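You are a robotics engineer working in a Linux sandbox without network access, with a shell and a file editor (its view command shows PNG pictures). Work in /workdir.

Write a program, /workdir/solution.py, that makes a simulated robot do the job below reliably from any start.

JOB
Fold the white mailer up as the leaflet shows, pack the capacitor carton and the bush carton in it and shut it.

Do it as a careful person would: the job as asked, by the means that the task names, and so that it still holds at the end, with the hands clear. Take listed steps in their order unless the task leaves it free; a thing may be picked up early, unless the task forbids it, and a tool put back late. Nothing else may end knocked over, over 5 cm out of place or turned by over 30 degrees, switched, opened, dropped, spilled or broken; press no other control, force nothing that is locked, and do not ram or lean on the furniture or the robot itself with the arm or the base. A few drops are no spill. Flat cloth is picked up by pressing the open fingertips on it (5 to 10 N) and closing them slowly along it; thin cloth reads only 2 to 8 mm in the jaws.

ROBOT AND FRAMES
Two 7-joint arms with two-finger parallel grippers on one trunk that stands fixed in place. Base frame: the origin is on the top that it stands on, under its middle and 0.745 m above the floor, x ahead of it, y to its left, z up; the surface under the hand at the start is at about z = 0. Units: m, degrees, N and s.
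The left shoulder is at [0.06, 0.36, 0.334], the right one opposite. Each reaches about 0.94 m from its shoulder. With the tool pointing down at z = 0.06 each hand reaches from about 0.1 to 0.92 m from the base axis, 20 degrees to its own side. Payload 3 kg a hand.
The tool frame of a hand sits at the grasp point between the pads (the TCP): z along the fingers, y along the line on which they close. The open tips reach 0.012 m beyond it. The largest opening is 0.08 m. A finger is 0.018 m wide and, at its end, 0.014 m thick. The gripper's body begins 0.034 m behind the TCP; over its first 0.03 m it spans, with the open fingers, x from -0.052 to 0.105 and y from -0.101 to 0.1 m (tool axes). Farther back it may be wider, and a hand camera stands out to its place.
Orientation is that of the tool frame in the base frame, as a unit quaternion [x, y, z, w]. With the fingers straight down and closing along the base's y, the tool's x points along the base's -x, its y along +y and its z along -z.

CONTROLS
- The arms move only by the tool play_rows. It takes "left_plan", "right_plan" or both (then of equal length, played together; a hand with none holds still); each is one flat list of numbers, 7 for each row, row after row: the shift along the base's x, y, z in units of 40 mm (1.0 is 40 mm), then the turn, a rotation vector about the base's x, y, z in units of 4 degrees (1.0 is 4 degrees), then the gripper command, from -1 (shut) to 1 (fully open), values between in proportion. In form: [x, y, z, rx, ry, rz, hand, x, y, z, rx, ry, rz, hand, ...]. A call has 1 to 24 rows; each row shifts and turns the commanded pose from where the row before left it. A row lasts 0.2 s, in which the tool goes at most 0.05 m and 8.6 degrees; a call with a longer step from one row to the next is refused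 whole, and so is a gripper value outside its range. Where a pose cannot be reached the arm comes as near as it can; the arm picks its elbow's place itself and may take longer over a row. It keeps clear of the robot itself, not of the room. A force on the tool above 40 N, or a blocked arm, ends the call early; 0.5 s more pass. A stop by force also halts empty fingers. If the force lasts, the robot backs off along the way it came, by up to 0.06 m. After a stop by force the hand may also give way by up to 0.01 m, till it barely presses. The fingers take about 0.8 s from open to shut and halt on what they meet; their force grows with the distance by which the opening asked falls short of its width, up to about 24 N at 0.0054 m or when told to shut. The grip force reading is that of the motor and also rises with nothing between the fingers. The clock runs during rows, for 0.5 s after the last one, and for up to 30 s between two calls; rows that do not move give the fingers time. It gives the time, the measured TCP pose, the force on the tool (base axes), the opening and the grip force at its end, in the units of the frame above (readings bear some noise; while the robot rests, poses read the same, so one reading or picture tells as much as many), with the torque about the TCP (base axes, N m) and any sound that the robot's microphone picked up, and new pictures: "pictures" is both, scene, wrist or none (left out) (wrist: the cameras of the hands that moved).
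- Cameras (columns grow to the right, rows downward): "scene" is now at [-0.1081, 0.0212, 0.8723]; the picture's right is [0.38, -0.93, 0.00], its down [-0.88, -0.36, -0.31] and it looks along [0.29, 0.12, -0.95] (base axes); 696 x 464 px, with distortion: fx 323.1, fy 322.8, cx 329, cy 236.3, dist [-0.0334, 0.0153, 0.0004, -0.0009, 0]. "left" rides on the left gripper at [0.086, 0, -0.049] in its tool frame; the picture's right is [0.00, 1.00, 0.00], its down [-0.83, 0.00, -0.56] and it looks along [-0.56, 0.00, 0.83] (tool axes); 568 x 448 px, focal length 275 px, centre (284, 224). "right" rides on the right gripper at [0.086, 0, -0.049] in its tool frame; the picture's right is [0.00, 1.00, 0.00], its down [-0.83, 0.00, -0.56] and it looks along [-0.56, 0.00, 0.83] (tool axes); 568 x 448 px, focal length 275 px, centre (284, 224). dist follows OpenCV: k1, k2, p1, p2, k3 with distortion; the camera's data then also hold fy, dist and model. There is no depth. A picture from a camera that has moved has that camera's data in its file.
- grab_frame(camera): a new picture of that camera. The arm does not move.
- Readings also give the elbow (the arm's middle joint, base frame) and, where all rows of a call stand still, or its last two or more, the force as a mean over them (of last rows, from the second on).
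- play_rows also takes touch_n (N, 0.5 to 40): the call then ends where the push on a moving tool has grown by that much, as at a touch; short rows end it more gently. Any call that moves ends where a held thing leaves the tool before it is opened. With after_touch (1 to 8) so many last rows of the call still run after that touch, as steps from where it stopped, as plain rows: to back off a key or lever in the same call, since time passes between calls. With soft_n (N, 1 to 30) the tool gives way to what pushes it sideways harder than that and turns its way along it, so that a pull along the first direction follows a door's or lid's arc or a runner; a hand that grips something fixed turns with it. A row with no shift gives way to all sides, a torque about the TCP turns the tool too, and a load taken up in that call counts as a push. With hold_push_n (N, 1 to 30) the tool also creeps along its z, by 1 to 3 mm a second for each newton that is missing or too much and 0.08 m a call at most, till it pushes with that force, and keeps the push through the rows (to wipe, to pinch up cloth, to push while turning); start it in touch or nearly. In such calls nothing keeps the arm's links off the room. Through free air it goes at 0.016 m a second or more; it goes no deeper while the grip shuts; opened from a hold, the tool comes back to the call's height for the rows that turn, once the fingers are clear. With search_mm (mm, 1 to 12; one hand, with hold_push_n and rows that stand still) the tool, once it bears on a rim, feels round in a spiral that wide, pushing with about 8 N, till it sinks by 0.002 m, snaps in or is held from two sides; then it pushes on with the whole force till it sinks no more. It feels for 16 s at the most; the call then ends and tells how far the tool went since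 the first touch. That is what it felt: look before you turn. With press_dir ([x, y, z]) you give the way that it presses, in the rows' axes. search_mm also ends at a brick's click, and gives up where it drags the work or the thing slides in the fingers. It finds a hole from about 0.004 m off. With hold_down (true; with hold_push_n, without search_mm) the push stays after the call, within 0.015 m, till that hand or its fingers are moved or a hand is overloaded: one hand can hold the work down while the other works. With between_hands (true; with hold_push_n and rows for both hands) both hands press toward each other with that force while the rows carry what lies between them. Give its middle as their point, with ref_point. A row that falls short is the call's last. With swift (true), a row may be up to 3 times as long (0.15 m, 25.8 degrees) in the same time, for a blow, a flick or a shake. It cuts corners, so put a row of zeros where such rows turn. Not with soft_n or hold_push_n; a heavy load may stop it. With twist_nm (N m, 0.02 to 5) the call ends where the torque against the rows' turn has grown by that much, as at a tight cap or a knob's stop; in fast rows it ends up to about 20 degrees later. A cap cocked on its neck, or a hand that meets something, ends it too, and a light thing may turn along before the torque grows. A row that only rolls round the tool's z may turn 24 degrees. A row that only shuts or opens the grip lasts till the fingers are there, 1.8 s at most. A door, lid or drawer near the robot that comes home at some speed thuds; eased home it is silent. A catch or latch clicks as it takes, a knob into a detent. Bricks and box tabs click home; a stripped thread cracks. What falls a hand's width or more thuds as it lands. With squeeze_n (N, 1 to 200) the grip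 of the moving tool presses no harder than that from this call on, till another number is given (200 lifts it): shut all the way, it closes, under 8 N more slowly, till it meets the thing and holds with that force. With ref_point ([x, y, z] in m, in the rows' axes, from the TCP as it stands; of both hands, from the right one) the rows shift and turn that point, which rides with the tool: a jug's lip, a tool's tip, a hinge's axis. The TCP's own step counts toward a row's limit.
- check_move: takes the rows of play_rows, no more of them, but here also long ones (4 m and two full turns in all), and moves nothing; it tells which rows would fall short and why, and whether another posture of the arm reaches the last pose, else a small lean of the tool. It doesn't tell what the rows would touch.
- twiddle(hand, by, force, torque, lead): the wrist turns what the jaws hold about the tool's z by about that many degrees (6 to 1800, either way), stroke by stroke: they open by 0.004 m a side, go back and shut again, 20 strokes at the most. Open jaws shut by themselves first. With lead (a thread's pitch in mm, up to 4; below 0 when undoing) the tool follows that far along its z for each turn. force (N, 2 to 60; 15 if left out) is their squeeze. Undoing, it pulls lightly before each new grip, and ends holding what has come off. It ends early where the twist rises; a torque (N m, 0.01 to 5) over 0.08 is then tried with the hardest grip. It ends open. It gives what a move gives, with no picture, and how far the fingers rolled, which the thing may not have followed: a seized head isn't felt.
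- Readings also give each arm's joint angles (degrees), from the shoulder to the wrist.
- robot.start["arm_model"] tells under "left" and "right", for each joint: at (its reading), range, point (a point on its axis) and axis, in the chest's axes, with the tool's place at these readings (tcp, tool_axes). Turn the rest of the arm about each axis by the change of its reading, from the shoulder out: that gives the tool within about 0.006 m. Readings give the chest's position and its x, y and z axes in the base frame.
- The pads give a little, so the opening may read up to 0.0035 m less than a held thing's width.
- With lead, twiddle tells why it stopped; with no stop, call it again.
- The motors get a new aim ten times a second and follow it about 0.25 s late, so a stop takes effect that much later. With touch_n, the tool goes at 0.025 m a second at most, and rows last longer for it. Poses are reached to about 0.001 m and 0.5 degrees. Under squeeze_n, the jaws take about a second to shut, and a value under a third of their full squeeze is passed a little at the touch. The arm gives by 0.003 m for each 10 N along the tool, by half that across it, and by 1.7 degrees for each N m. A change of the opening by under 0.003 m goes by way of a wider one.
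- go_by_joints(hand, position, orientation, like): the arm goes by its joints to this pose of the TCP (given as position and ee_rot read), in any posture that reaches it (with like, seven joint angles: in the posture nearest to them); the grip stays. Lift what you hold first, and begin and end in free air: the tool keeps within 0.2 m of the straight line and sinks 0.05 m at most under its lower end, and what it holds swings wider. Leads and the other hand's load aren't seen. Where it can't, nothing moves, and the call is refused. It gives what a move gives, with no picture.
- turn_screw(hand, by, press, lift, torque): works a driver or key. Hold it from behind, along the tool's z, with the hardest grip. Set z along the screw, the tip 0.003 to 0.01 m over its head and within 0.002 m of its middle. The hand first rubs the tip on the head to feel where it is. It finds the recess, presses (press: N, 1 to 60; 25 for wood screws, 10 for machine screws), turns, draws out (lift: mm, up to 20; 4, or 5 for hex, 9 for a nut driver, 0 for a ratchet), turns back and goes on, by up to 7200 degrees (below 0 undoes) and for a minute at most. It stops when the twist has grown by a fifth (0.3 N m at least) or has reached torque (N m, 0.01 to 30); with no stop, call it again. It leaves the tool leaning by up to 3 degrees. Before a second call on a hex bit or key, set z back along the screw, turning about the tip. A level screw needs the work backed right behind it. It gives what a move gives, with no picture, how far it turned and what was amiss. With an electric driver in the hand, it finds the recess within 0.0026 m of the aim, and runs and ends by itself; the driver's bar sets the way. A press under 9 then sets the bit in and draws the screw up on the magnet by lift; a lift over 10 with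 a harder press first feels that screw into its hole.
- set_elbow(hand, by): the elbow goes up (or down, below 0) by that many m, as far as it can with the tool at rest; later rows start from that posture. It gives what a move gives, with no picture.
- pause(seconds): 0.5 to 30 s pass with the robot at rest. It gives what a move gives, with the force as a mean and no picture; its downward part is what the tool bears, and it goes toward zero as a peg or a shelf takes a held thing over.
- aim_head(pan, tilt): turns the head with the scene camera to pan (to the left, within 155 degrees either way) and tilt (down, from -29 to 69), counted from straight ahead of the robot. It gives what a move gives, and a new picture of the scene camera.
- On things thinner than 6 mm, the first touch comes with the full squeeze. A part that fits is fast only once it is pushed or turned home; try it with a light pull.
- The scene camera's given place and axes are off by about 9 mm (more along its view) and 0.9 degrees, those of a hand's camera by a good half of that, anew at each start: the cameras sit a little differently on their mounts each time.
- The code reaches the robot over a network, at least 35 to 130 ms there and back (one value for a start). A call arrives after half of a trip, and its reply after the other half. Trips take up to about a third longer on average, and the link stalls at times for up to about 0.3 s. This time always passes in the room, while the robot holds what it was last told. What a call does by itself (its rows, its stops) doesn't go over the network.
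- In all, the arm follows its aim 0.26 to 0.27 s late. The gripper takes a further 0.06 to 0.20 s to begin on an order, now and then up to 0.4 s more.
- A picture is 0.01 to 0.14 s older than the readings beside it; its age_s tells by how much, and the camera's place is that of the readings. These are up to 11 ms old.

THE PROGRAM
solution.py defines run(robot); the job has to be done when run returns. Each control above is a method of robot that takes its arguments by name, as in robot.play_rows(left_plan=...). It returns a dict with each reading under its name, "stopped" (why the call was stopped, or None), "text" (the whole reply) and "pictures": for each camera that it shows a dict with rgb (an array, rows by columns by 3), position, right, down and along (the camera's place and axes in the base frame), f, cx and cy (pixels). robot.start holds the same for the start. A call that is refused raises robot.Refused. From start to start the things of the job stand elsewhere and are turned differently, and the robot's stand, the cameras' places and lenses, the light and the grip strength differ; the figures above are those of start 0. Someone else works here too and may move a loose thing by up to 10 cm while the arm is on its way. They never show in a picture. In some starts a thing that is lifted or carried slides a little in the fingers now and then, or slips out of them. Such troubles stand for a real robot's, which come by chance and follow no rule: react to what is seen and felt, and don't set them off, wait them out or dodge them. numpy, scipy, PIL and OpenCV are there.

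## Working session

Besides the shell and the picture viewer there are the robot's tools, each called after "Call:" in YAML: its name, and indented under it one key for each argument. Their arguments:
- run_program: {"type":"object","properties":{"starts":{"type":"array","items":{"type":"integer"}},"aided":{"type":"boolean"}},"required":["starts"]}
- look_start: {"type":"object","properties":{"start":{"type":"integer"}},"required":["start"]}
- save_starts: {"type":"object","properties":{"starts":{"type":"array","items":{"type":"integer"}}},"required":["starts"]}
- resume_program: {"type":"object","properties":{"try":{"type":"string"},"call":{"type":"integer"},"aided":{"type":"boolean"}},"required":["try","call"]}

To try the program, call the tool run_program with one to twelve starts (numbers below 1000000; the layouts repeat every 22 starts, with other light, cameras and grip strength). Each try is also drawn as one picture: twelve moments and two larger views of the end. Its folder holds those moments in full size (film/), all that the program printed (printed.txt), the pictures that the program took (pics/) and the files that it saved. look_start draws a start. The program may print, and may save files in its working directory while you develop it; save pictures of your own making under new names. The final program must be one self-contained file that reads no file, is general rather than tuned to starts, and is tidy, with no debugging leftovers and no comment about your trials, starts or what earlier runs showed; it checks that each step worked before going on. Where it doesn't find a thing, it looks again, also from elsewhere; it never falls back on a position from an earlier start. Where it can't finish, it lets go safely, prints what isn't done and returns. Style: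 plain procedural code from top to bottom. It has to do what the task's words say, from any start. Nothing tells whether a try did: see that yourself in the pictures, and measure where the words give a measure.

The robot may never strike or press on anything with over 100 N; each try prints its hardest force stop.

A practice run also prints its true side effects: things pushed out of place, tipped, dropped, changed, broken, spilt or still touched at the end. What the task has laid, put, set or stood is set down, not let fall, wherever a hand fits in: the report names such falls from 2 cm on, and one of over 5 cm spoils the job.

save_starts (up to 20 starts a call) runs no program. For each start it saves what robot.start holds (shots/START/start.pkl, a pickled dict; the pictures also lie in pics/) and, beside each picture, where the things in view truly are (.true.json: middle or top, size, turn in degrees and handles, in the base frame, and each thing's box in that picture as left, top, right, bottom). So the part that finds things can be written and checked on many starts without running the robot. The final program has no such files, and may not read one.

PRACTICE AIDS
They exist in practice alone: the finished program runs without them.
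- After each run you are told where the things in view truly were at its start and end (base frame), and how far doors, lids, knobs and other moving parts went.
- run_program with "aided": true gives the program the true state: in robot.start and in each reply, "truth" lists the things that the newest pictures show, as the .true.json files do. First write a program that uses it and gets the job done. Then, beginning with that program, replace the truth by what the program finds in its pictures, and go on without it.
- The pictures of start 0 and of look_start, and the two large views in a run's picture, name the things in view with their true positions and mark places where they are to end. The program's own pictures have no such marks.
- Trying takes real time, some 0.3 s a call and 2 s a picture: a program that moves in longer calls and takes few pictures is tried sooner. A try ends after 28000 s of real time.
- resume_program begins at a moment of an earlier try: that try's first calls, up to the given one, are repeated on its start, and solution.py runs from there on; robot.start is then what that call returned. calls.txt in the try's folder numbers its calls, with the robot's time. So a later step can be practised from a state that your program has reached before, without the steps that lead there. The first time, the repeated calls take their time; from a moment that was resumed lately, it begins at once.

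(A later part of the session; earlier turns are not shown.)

View /workdir/pics/m0.png

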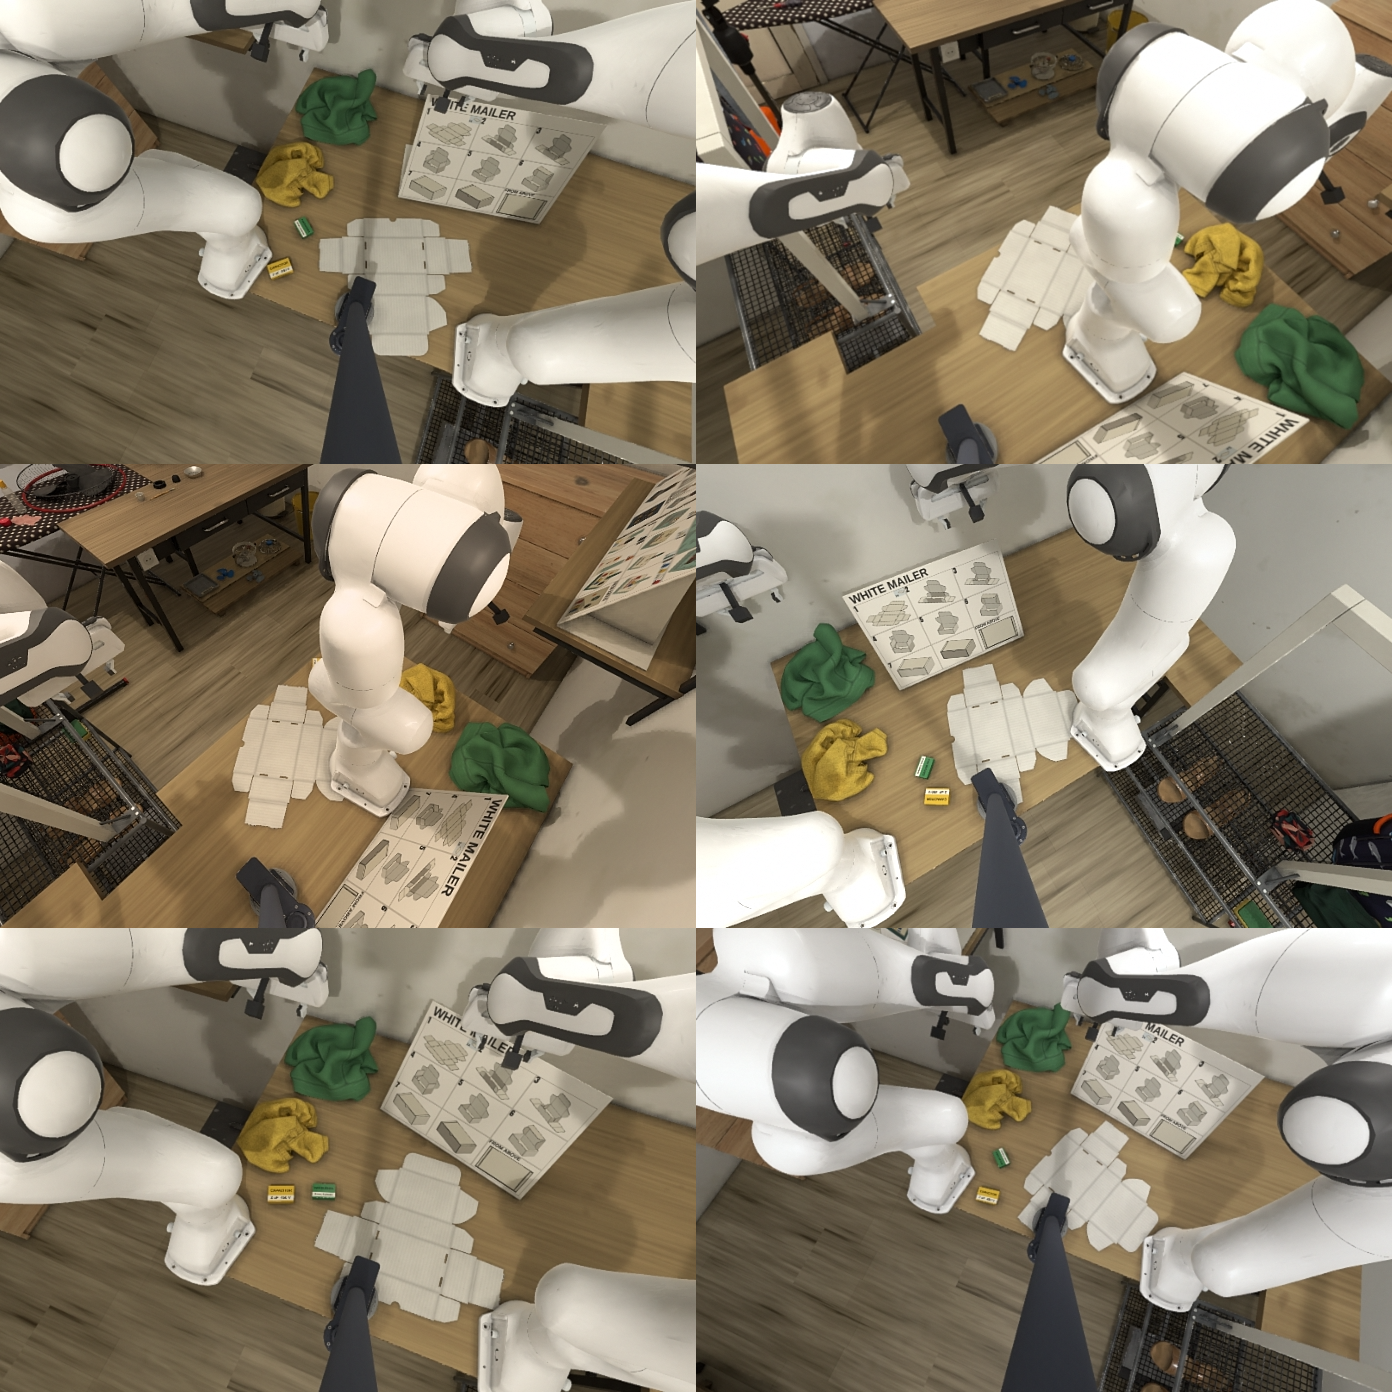

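View /workdir/pics/m1.png

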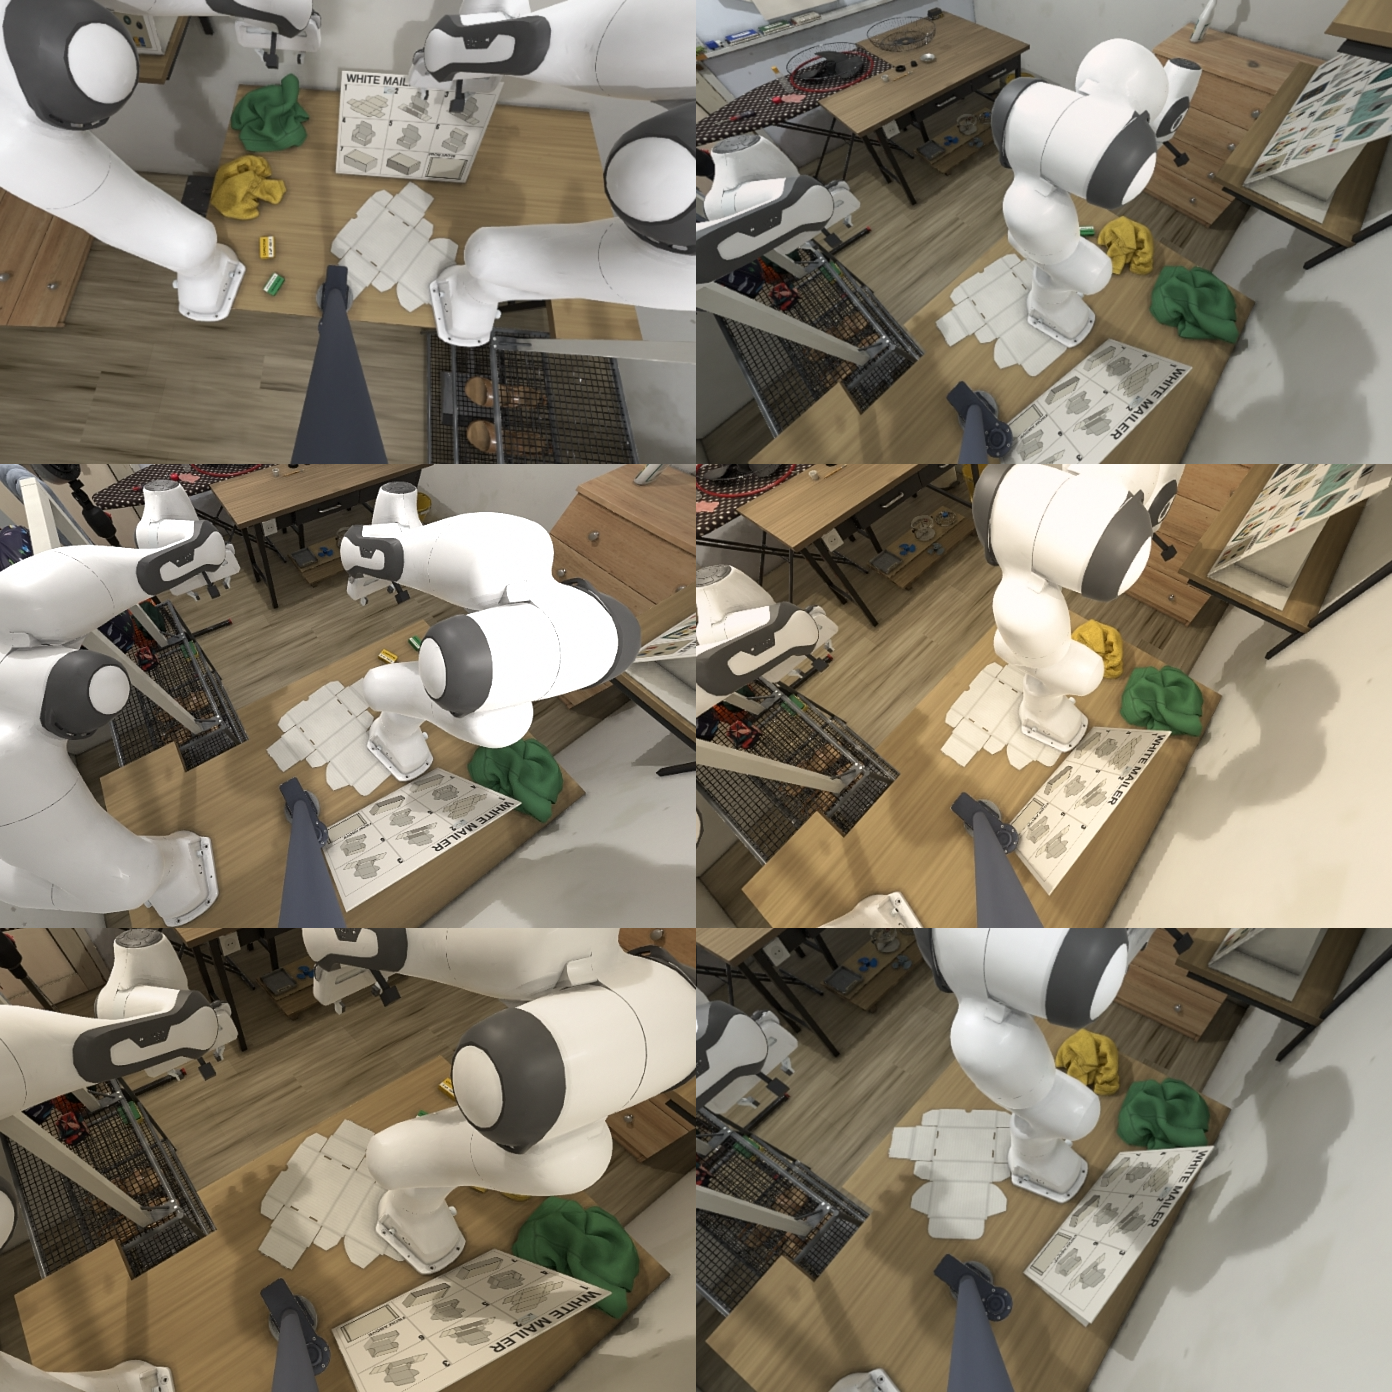

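View /workdir/pics/m2.png

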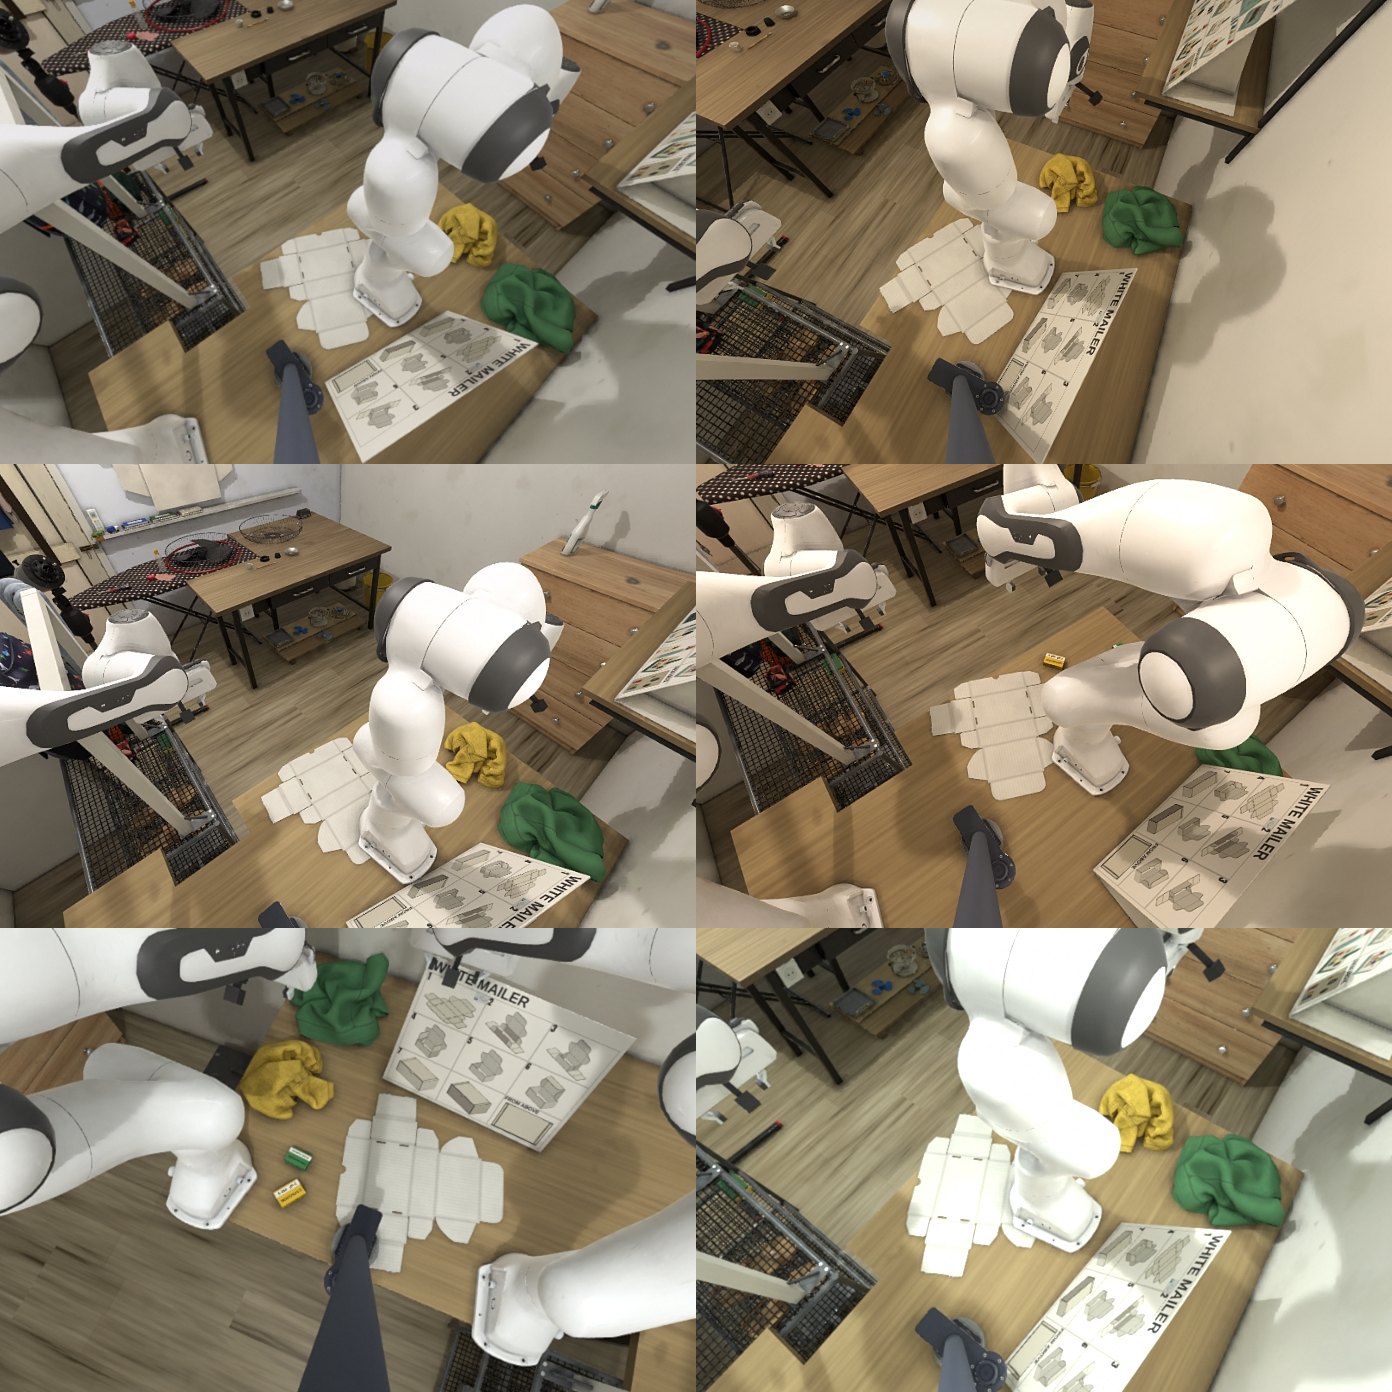

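View /workdir/pics/m3.png

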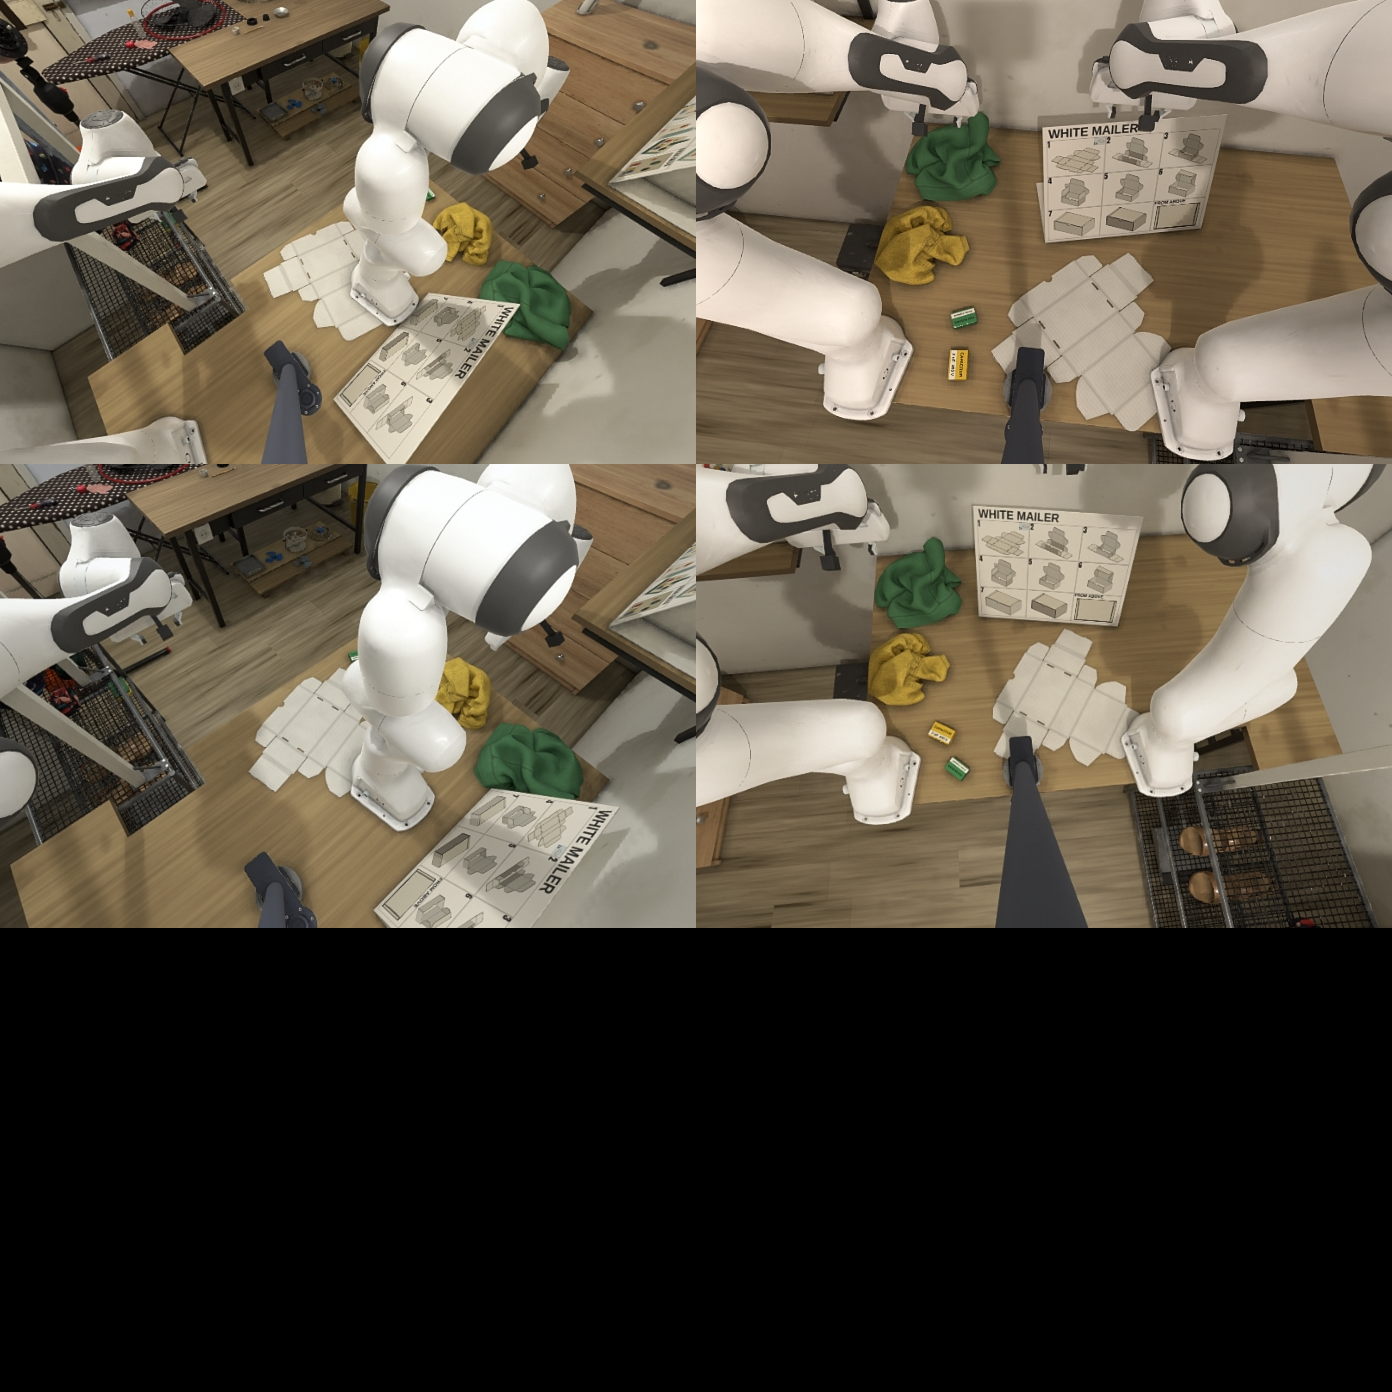

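```bash
mkdir -p /workdir/dev && cd /workdir && cat > dev/lib0.py <<'EOF'
import numpy as np, json, pickle
from scipy.spatial.transform import Rotation as Rot
from PIL import Image
np.set_printoptions(precision=4, suppress=True, linewidth=200)
S = {}
def unit(v):
    v = np.asarray(v, float); return v/np.linalg.norm(v)
def frame(z, x):
    z = unit(z); x = np.asarray(x, float); x = unit(x - z*(x@z)); return np.column_stack([x, np.cross(z, x), z])
def begin(robot):
    S['robot'] = robot; S['r'] = robot.start
    S['g'] = {h: robot.start[h+'_width']/0.04-1 for h in ('left','right')}
def pose(h):
    r = S['r']; return np.array(r[h+'_position']), Rot.from_quat(r[h+'_ee_rot']).as_matrix()
def goto(h, p, R=None, g=None, step=0.04, **kw):
    p0, R0 = pose(h)
    if R is None: R = R0
    if g is not None: S['g'][h] = g
    d = np.asarray(p)-p0; rv = Rot.from_matrix(R@R0.T).as_rotvec(degrees=True)
    n = int(max(1, np.ceil(np.linalg.norm(d)/step), np.ceil(np.linalg.norm(rv)/7)))
    row = list(d/n/0.04)+list(rv/n/4)+[float(np.clip(S['g'][h],-1,1))]
    while n > 0:
        k = min(n, 24); n -= k
        S['r'] = S['robot'].play_rows(**{h+'_plan': [float(v) for v in row*k]}, **kw)
        if S['r']['stopped']:
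            print('STOP', S['r']['stopped']); break
    return S['r']
def cam_pose(h, eye, along, down):
    along = unit(along); down = np.asarray(down, float); down = unit(down-along*(down@along))
    C = np.column_stack([np.cross(down, along), down, along])
    T = np.column_stack([[0,1,0], unit([-0.827,0,-0.5625]), unit([-0.5625,0,0.827])])
    R = C@T.T
    return np.asarray(eye)-R@np.array([0.086,0,-0.049]), R
EOF
cat dev/lib0.py > solution.py; cat >> solution.py <<'EOF'
def run(robot):
    begin(robot)
    print([a for a in dir(robot) if not a.startswith('_')])
    yaw = np.radians(10); fw = np.array([np.cos(yaw), np.sin(yaw), 0]); lf = np.array([-fw[1], fw[0], 0]); up=np.array([0,0,1.])
    a = np.radians(27); along = fw*np.cos(a)-up*np.sin(a); upl = fw*np.sin(a)+up*np.cos(a)
    c = np.array([0.47,-0.203,0.133])
    goto('right', [0.38,-0.05,0.33])
    for dy in (0.12, 0.0, -0.12):
      for dz in (0.05,-0.05):
        p, R = cam_pose('right', c+lf*dy+upl*dz-along*0.16, along, up)
        r = goto('right', p, R)
        r = robot.grab_frame(camera='right')
    print(S['r']['text'])
    print(r['text']); print(r.keys())
    goto('right', [0.3,-0.1,0.35])
    p, R = cam_pose('right', [0.15,-0.07,0.36], [0,0,-1], [0.3,1,0])
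    goto('right', p, R)
    r = robot.grab_frame(camera='right')
    for t in r['truth']: print(t)
    print(robot.check_move(right_plan=[0,0,-5,0,0,0,1, 20,0,0,0,0,0,1]))
EOF
```

```text
(no output)
```

Call:
run_program:
  starts: [0]
  aided: true

```text
start 0: the program ran to its end; ended at 14 s after 17 calls; force stops 0; side effects: rack is still touched; picture: runs/003_start0/film.png
truly, at the start (base frame, m): white mailer middle [0.19, -0.055, 0.002], turned 111.0 degrees; capacitor carton middle [0.035, 0.228, 0.009], turned -47.0 degrees; white mailer inside top [0.187, -0.057, 0.003], turned 111.0 degrees; bush carton middle [0.17, 0.215, 0.009], turned -129.0 degrees; mailer leaflet middle [0.495, -0.199, 0.133], turned -80.0 degrees; yellow t-shirt middle [0.311, 0.308, 0.032], its own corners (two of the hem, then the upper outer ends) [[0.29, 0.365, 0.001], [0.337, 0.315, 0.001], [0.301, 0.202, 0.004], [0.275, 0.28, 0.001]], the middle of its top edge [0.278, 0.293, 0.059], 18% lying open; switch base leaflet middle [0.579, 0.662, 0.468], turned -90.0 degrees; green shorts middle [0.601, 0.264, 0.031], its own corners (two of the hem, then the upper outer ends) [[0.638, 0.233, 0.001], [0.675, 0.33, 0.002], [0.484, 0.33, 0.002], [0.559, 0.211, 0.002]], the middle of its top edge [0.5, 0.178, 0.001], 22% lying open; white mailer left front ear middle [0.304, -0.127, 0.002], turned to -0.0 degrees (shut 90.0, open 0.0); white mailer front wall middle [0.267, -0.026, 0.002], turned to 0.0 degrees (shut 90.0, open 0.0); white mailer right front ear middle [0.227, 0.075, 0.002], turned to -0.0 degrees (shut 90.0, open 0.0); white mailer left outer wall middle [0.233, -0.165, 0.002], turned to -0.0 degrees (shut 90.0, open 0.0); white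 mailer left wall top middle [0.245, -0.196, 0.002], turned to 0.0 degrees (shut 90.0, open 0.0); white mailer left inner wall middle [0.256, -0.226, 0.002], turned to 0.0 degrees (shut 90.0, open 0.0)
truly, at the end (base frame, m): white mailer middle [0.19, -0.055, 0.002], turned 111.0 degrees; capacitor carton middle [0.035, 0.228, 0.009], turned -47.0 degrees; white mailer inside top [0.187, -0.057, 0.003], turned 111.0 degrees; bush carton middle [0.17, 0.215, 0.009], turned -129.0 degrees; mailer leaflet middle [0.495, -0.199, 0.133], turned -80.0 degrees; white mailer left inner wall middle [0.256, -0.226, 0.002], turned to 0.0 degrees (shut 90.0, open 0.0); yellow t-shirt middle [0.311, 0.308, 0.032], its own corners (two of the hem, then the upper outer ends) [[0.29, 0.365, 0.001], [0.337, 0.315, 0.001], [0.301, 0.202, 0.004], [0.275, 0.28, 0.001]], the middle of its top edge [0.278, 0.293, 0.059], 18% lying open; white mailer left front ear middle [0.304, -0.127, 0.002], turned to -0.0 degrees (shut 90.0, open 0.0); white mailer left wall top middle [0.245, -0.196, 0.002], turned to 0.0 degrees (shut 90.0, open 0.0); switch base leaflet middle [0.579, 0.662, 0.468], turned -90.0 degrees; white mailer left outer wall middle [0.233, -0.165, 0.002], turned to -0.0 degrees (shut 90.0, open 0.0); green shorts middle [0.601, 0.264, 0.031], its own corners (two of the hem, then the upper outer ends) [[0.638, 0.233, 0.001], [0.675, 0.33, 0.002], [0.484, 0.33, 0.002], [0.559, 0.211, 0.002]], the middle of its top edge [0.5, 0.178, 0.001], 22% lying open; white mailer left back ear middle [0.154, -0.185, 0.002], turned to 0.0 degrees (shut 90.0, open 0.0); white mailer front wall middle [0.267, -0.026, 0.002], turned to 0.0 degrees (shut 90.0, open 0.0)
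truly, parts that move: white mailer left front ear turns from 90 (shut) to 0 (open) degrees: -0 at the start, -0 to -0 on the way, -0 at the end; white mailer front wall turns from 90 (shut) to 0 (open) degrees: 0 at the start, 0 to 0 on the way, 0 at the end; white mailer right front ear turns from 90 (shut) to 0 (open) degrees: -0 at the start, -0 to -0 on the way, -0 at the end; white mailer left outer wall turns from 90 (shut) to 0 (open) degrees: -0 at the start, -0 to -0 on the way, -0 at the end; white mailer left wall top turns from 90 (shut) to 0 (open) degrees: 0 at the start, 0 to 0 on the way, 0 at the end; white mailer left inner wall turns from 90 (shut) to 0 (open) degrees: 0 at the start, 0 to 0 on the way, 0 at the end; white mailer right outer wall turns from 90 (shut) to 0 (open) degrees: -0 at the start, -0 to -0 on the way, -0 at the end; white mailer left back ear turns from 90 (shut) to 0 (open) degrees: 0 at the start, 0 to 0 on the way, 0 at the end
 0.018]}, {'name': 'white mailer inside', 'top': [0.187, -0.057, 0.003], 'size': [0.132, 0.078], 'yaw': 111.0}, {'name': 'bush carton', 'centre': [0.17, 0.215, 0.009], 'size': [0.055, 0.036, 0.017], 'yaw': -129.0, 'tilt': 0, 'foot_top_z': [0.0, 0.017]}, {'name': 'mailer leaflet', 'centre': [0.495, -0.199, 0.133], 'size': [0.42, 0.193, 0.265], 'yaw': -80.0, 'tilt': 0, 'foot_top_z': [0.0, 0.265]}, {'name': 'white mailer left inner wall', 'centre': [0.256, -0.226, 0.002], 'handles': [[0.264, -0.246, 0.002]], 'moves': 'turns', 'axis': [-0.93, -0.36, 0.0], 'pivot': [0.246, -0.199, 0.002], 'now': 0.0, 'shut_open': [90.0, 0.0]}, {'name': 'yellow t-shirt', 'centre': [0.311, 0.308, 0.032], 'corners': [[0.212, 0.336, 0.02], [0.321, 0.183, 0.005], [0.433, 0.287, 0.01], [0.266, 0.397, 0.044]], 'top_z': 0.092, 'own_corners':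 [[0.29, 0.365, 0.001], [0.337, 0.315, 0.001], [0.301, 0.202, 0.004], [0.275, 0.28, 0.001]], 'lies_open': 0.18, 'neck': [0.278, 0.293, 0.059]}, {'name': 'white mailer left front ear', 'centre': [0.304, -0.127, 0.002], 'handles': [[0.307, -0.145, 0.002]], 'moves': 'turns', 'axis': [-0.93, -0.36, 0.0], 'pivot': [0.298, -0.105, 0.002], 'now': -0.0, 'shut_open': [90.0, 0.0]}, {'name': 'white mailer left wall top', 'centre': [0.245, -0.196, 0.002], 'moves': 'turns', 'axis': [-0.93, -0.36, 0.0], 'pivot': [0.243, -0.193, 0.002], 'now': 0.0, 'shut_open': [90.0, 0.0]}, {'name': 'switch base leaflet', 'centre': [0.579, 0.662, 0.468], 'size': [0.42, 0.193, 0.265], 'yaw': -90.0, 'tilt': 0, 'foot_top_z': [0.335, 0.6]}, {'name': 'white mailer left outer wall', 'centre': [0.233, -0.165, 0.002], 'moves': 'turns', 'axis': [-0.93, -0.36, 0.0], 'pivot': [0.222, -0.137, 0.002], 'now': -0.0, 'shut_open': [90.0, 0.0]}, {'name': 'green shorts', 'centre': [0.601, 0.264, 0.031], 'corners': [[0.461, 0.337, 0.006], [0.503, 0.155, 0.002], [0.716, 0.193, 0.067], [0.668, 0.381, 0.021]], 'top_z': 0.11, 'own_corners': [[0.638, 0.233, 0.001], [0.675, 0.33, 0.002], [0.484, 0.33, 0.002], [0.559, 0.211, 0.002]], 'lies_open': 0.22, 'neck': [0.5, 0.178, 0.001]}, {'name': 'white mailer left back ear', 'centre': [0.154, -0.185, 0.002], 'handles': [[0.164, -0.2, 0.002]], 'moves': 'turns', 'axis': [-0.93, -0.36, 0.0], 'pivot': [0.144, -0.164, 0.002], 'now': 0.0, 'shut_open': [90.0, 0.0]}, {'name': 'white mailer front wall', 'centre': [0.267, -0.026, 0.002], 'moves': 'turns', 'axis': [0.36, -0.93, 0.0], 'pivot': [0.239, -0.036, 0.002], 'now': 0.0, 'shut_open': [90.0, 0.0]}], 'pictures': {}}
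```

```bash
cd /workdir && ls -R runs/003_start0 | head -50; cut -c1-600 runs/003_start0/printed.txt | grep -v "^{'name" | head -70; cat runs/003_start0/calls.txt | cut -c1-200
```

```text
runs/003_start0:
calls.txt
film
film.png
pics
printed.txt
solution.py

runs/003_start0/film:
00_0s.png
01_0s.png
02_6s.png
03_6s.png
04_6s.png
05_6s.png
06_11s.png
07_11s.png
08_11s.png
09_11s.png
10_14s.png
11_14s.png

runs/003_start0/pics:
000_left.json
000_left.png
000_right.json
000_right.png
000_scene.json
000_scene.png
003_right.json
003_right.png
005_right.json
005_right.png
008_right.json
008_right.png
010_right.json
010_right.png
012_right.json
012_right.png
015_right.json
015_right.png
018_right.json
018_right.png
['Refused', 'start']
STOP stopped in row 2 (right hand): the arm was blocked (upper arm on something outside); the commanded pose is now the measured one
time_s: 10.8
left_position: [0.4382, 0.3485, 0.3435]
left_ee_rot: [0.0, 1.0, 0.0, 0.0]
left_ft_force: [0.6, 0.3, 0.3]
left_wrist_torque: [0.01, 0.05, 0.01]
left_width: 0.0797
left_finger_force: 0.0
left_joint angles: [2.1, -30.6, -0.4, 147.1, -0.2, 63.5, 1.9]
left_elbow: [-0.0289, 0.3628, 0.6465]
right_position: [0.468, -0.3285, 0.2443]
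right_ee_rot: [-0.08, 0.966, 0.02, 0.245]
right_ft_force: [-0.3, -0.6, 0.5]
right_wrist_torque: [0.0, 0.0, -0.02]
right_width: 0.0799
right_finger_force: 0.1
right_joint angles: [49.6, -35.6, -58.8, 162.9, -69.6, 21.4, 42.1]
right_elbow: [0.0149, -0.5205, 0.6164]
right joints allow a turn about the tool's z of: [170.0, -250.0]
the right upper arm leant on something, up to 65 N
chest position: [0.0001, -0.0, 0.3341]
chest axes: [[1.0, 0.0, -0.0002], [0.0, 1.0, -0.0001], [0.0002, 0.0001, 1.0]]
head pan, tilt: [22.2, 71.7]
hardest press of base, trunk or arm so far: 63 N
stops so far: 1
stopped in row 2 (right hand): the arm was blocked (upper arm on something outside); the commanded pose is now the measured one
taken
dict_keys(['stopped', 'text', 'taken', 'truth', 'pictures'])
STOP stopped in row 2 (right hand): the arm was blocked (upper arm on something outside); the commanded pose is now the measured one
STOP stopped in row 3 (right hand): the arm was blocked (upper arm on something outside); the commanded pose is now the measured one
{'stopped': None, 'text': 'right hand would fall short: row 2 (row 2: joint 1 at its end (1 is at the shoulder); short by 0.326 m and 0.0 degrees; no clear posture reaches the last pose from here)', 'right hand would fall short': 'row 2 (row 2: joint 1 at its end (1 is at the shoulder); short by 0.326 m and 0.0 degrees; no clear posture reaches the last pose from here)', 'truth': [{'name': 'white mailer', 'centre': [0.19, -0.055, 0.002], 'size': [0.176, 0.105, 0.003], 'yaw': 111.0, 'tilt': 0, 'foot_top_z': [0.0, 0.003]}, {'name': 'capacitor carton', 'centre': [0.035, 0.228, 0.009], 'size': [0.
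1 1.2 s play_rows
2 2.7 s play_rows
3 2.8 s grab_frame
4 3.9 s play_rows
5 4.0 s grab_frame
6 5.5 s play_rows
7 5.5 s grab_frame
8 7.4 s play_rows
9 7.4 s grab_frame
10 9.3 s play_rows
11 9.3 s grab_frame
12 10.8 s play_rows
13 10.8 s grab_frame
14 12.5 s play_rows
15 13.7 s play_rows
16 13.8 s grab_frame
17 13.8 s check_move
```

View /workdir/runs/003_start0/film.png

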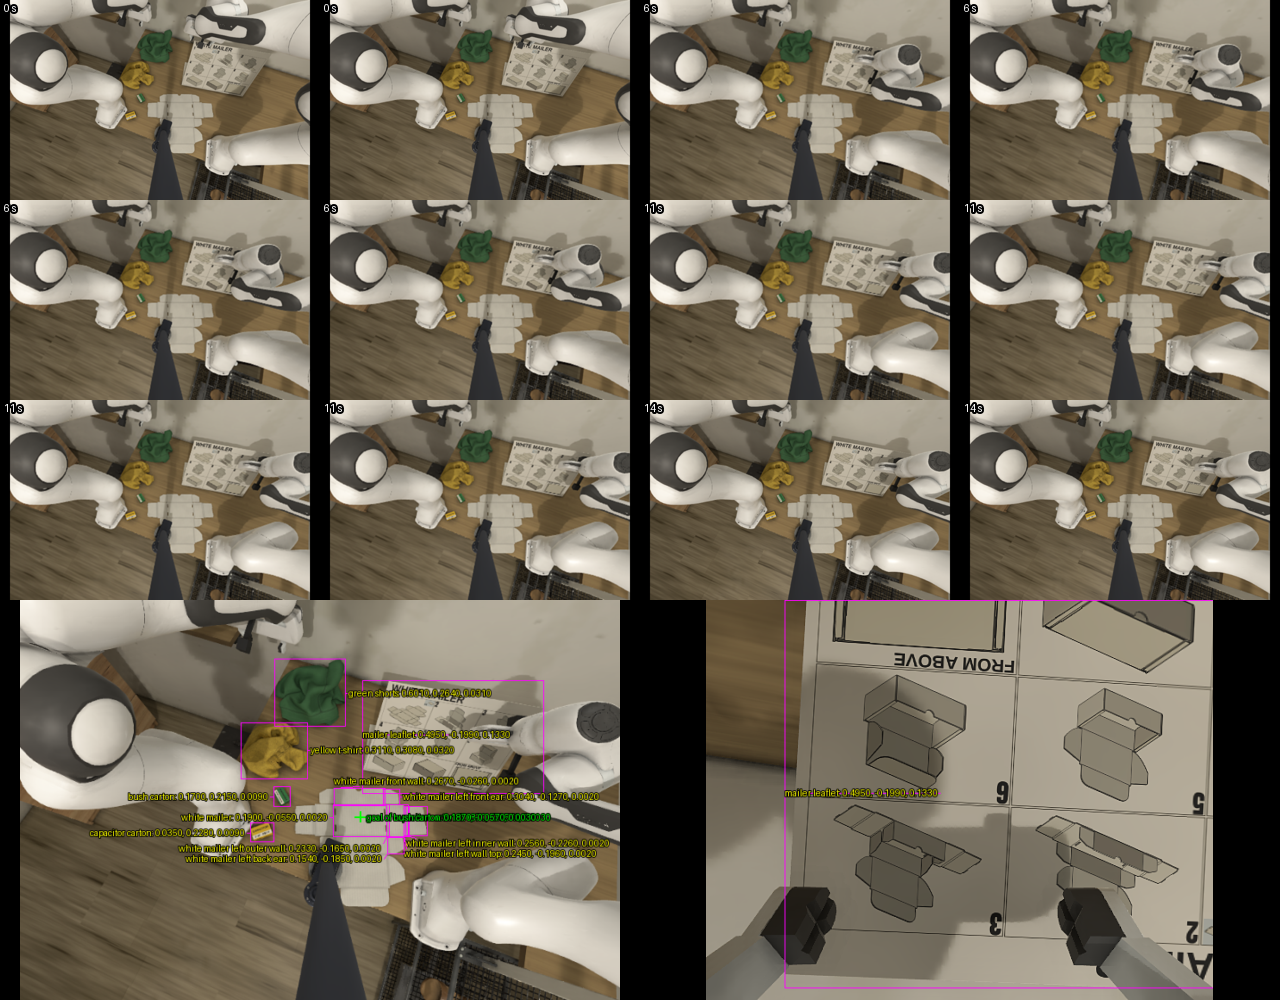

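```bash
cd /workdir && python3 -c "
from PIL import Image
W=Image.new('RGB',(568*3,448*2))
fs=['003','010','015','005','008','012']
ims=[Image.open(f'runs/003_start0/pics/{f}_right.png').rotate(180) for f in fs]
for j,im in enumerate(ims): W.paste(im,((j%3)*568,(j//3)*448))
W.save('pics/leaf.png')
"
```

```text
(no output)
```

View /workdir/pics/leaf.png

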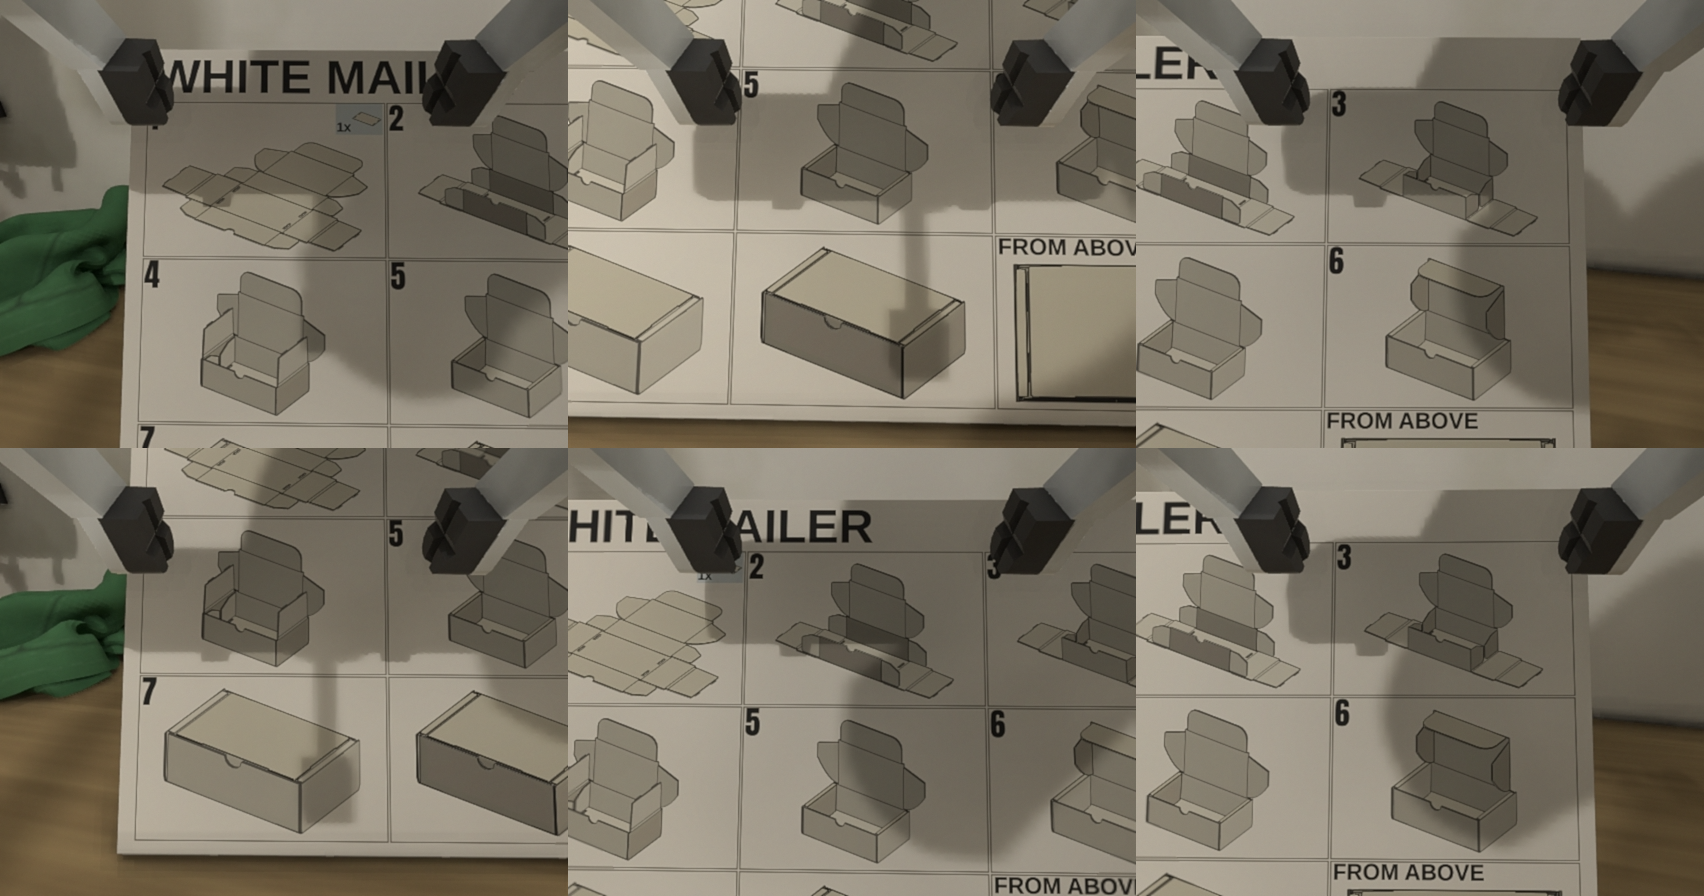

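```bash
cd /workdir
cat dev/lib0.py > solution.py; cat >> solution.py <<'EOF'
def run(robot):
    begin(robot)
    T = {}
    def grab(h):
        r = robot.grab_frame(camera=h)
        for t in r['truth']: T[t['name']] = t
        print([t['name'][13:] for t in r['truth'] if 'moves' in t])
    goto('right', [0.48,-0.25,0.36])
    for eye in ([0.19,-0.03,0.33],[0.12,-0.08,0.25],[0.17,0.06,0.2],[0.24,-0.12,0.2]):
        p, R = cam_pose('left', eye, [0,0,-1], [0,-1,0])
        print(robot.check_move(left_plan=list((p-pose('left')[0])/0.04)+list(Rot.from_matrix(R@pose('left')[1].T).as_rotvec(degrees=True)/4)+[1])['text'])
        goto('left', p, R)
        print(p, pose('left')[0], S['r']['left_joint angles'])
        grab('left')
    goto('left', [0.25,0.15,0.35], frame([0,0,-1],[0,1,0]))
    goto('right', [0.25,-0.12,0.25], frame([0,0,-1],[1,0,0.]) @ Rot.from_euler('z',5,degrees=True).as_matrix(), g=-1)
    print(S['r']['text'])
    grab('left'); grab('right')
    for t in T.values():
        if 'mailer' in t['name']: print(t)
EOF
```

```text
(no output)
```

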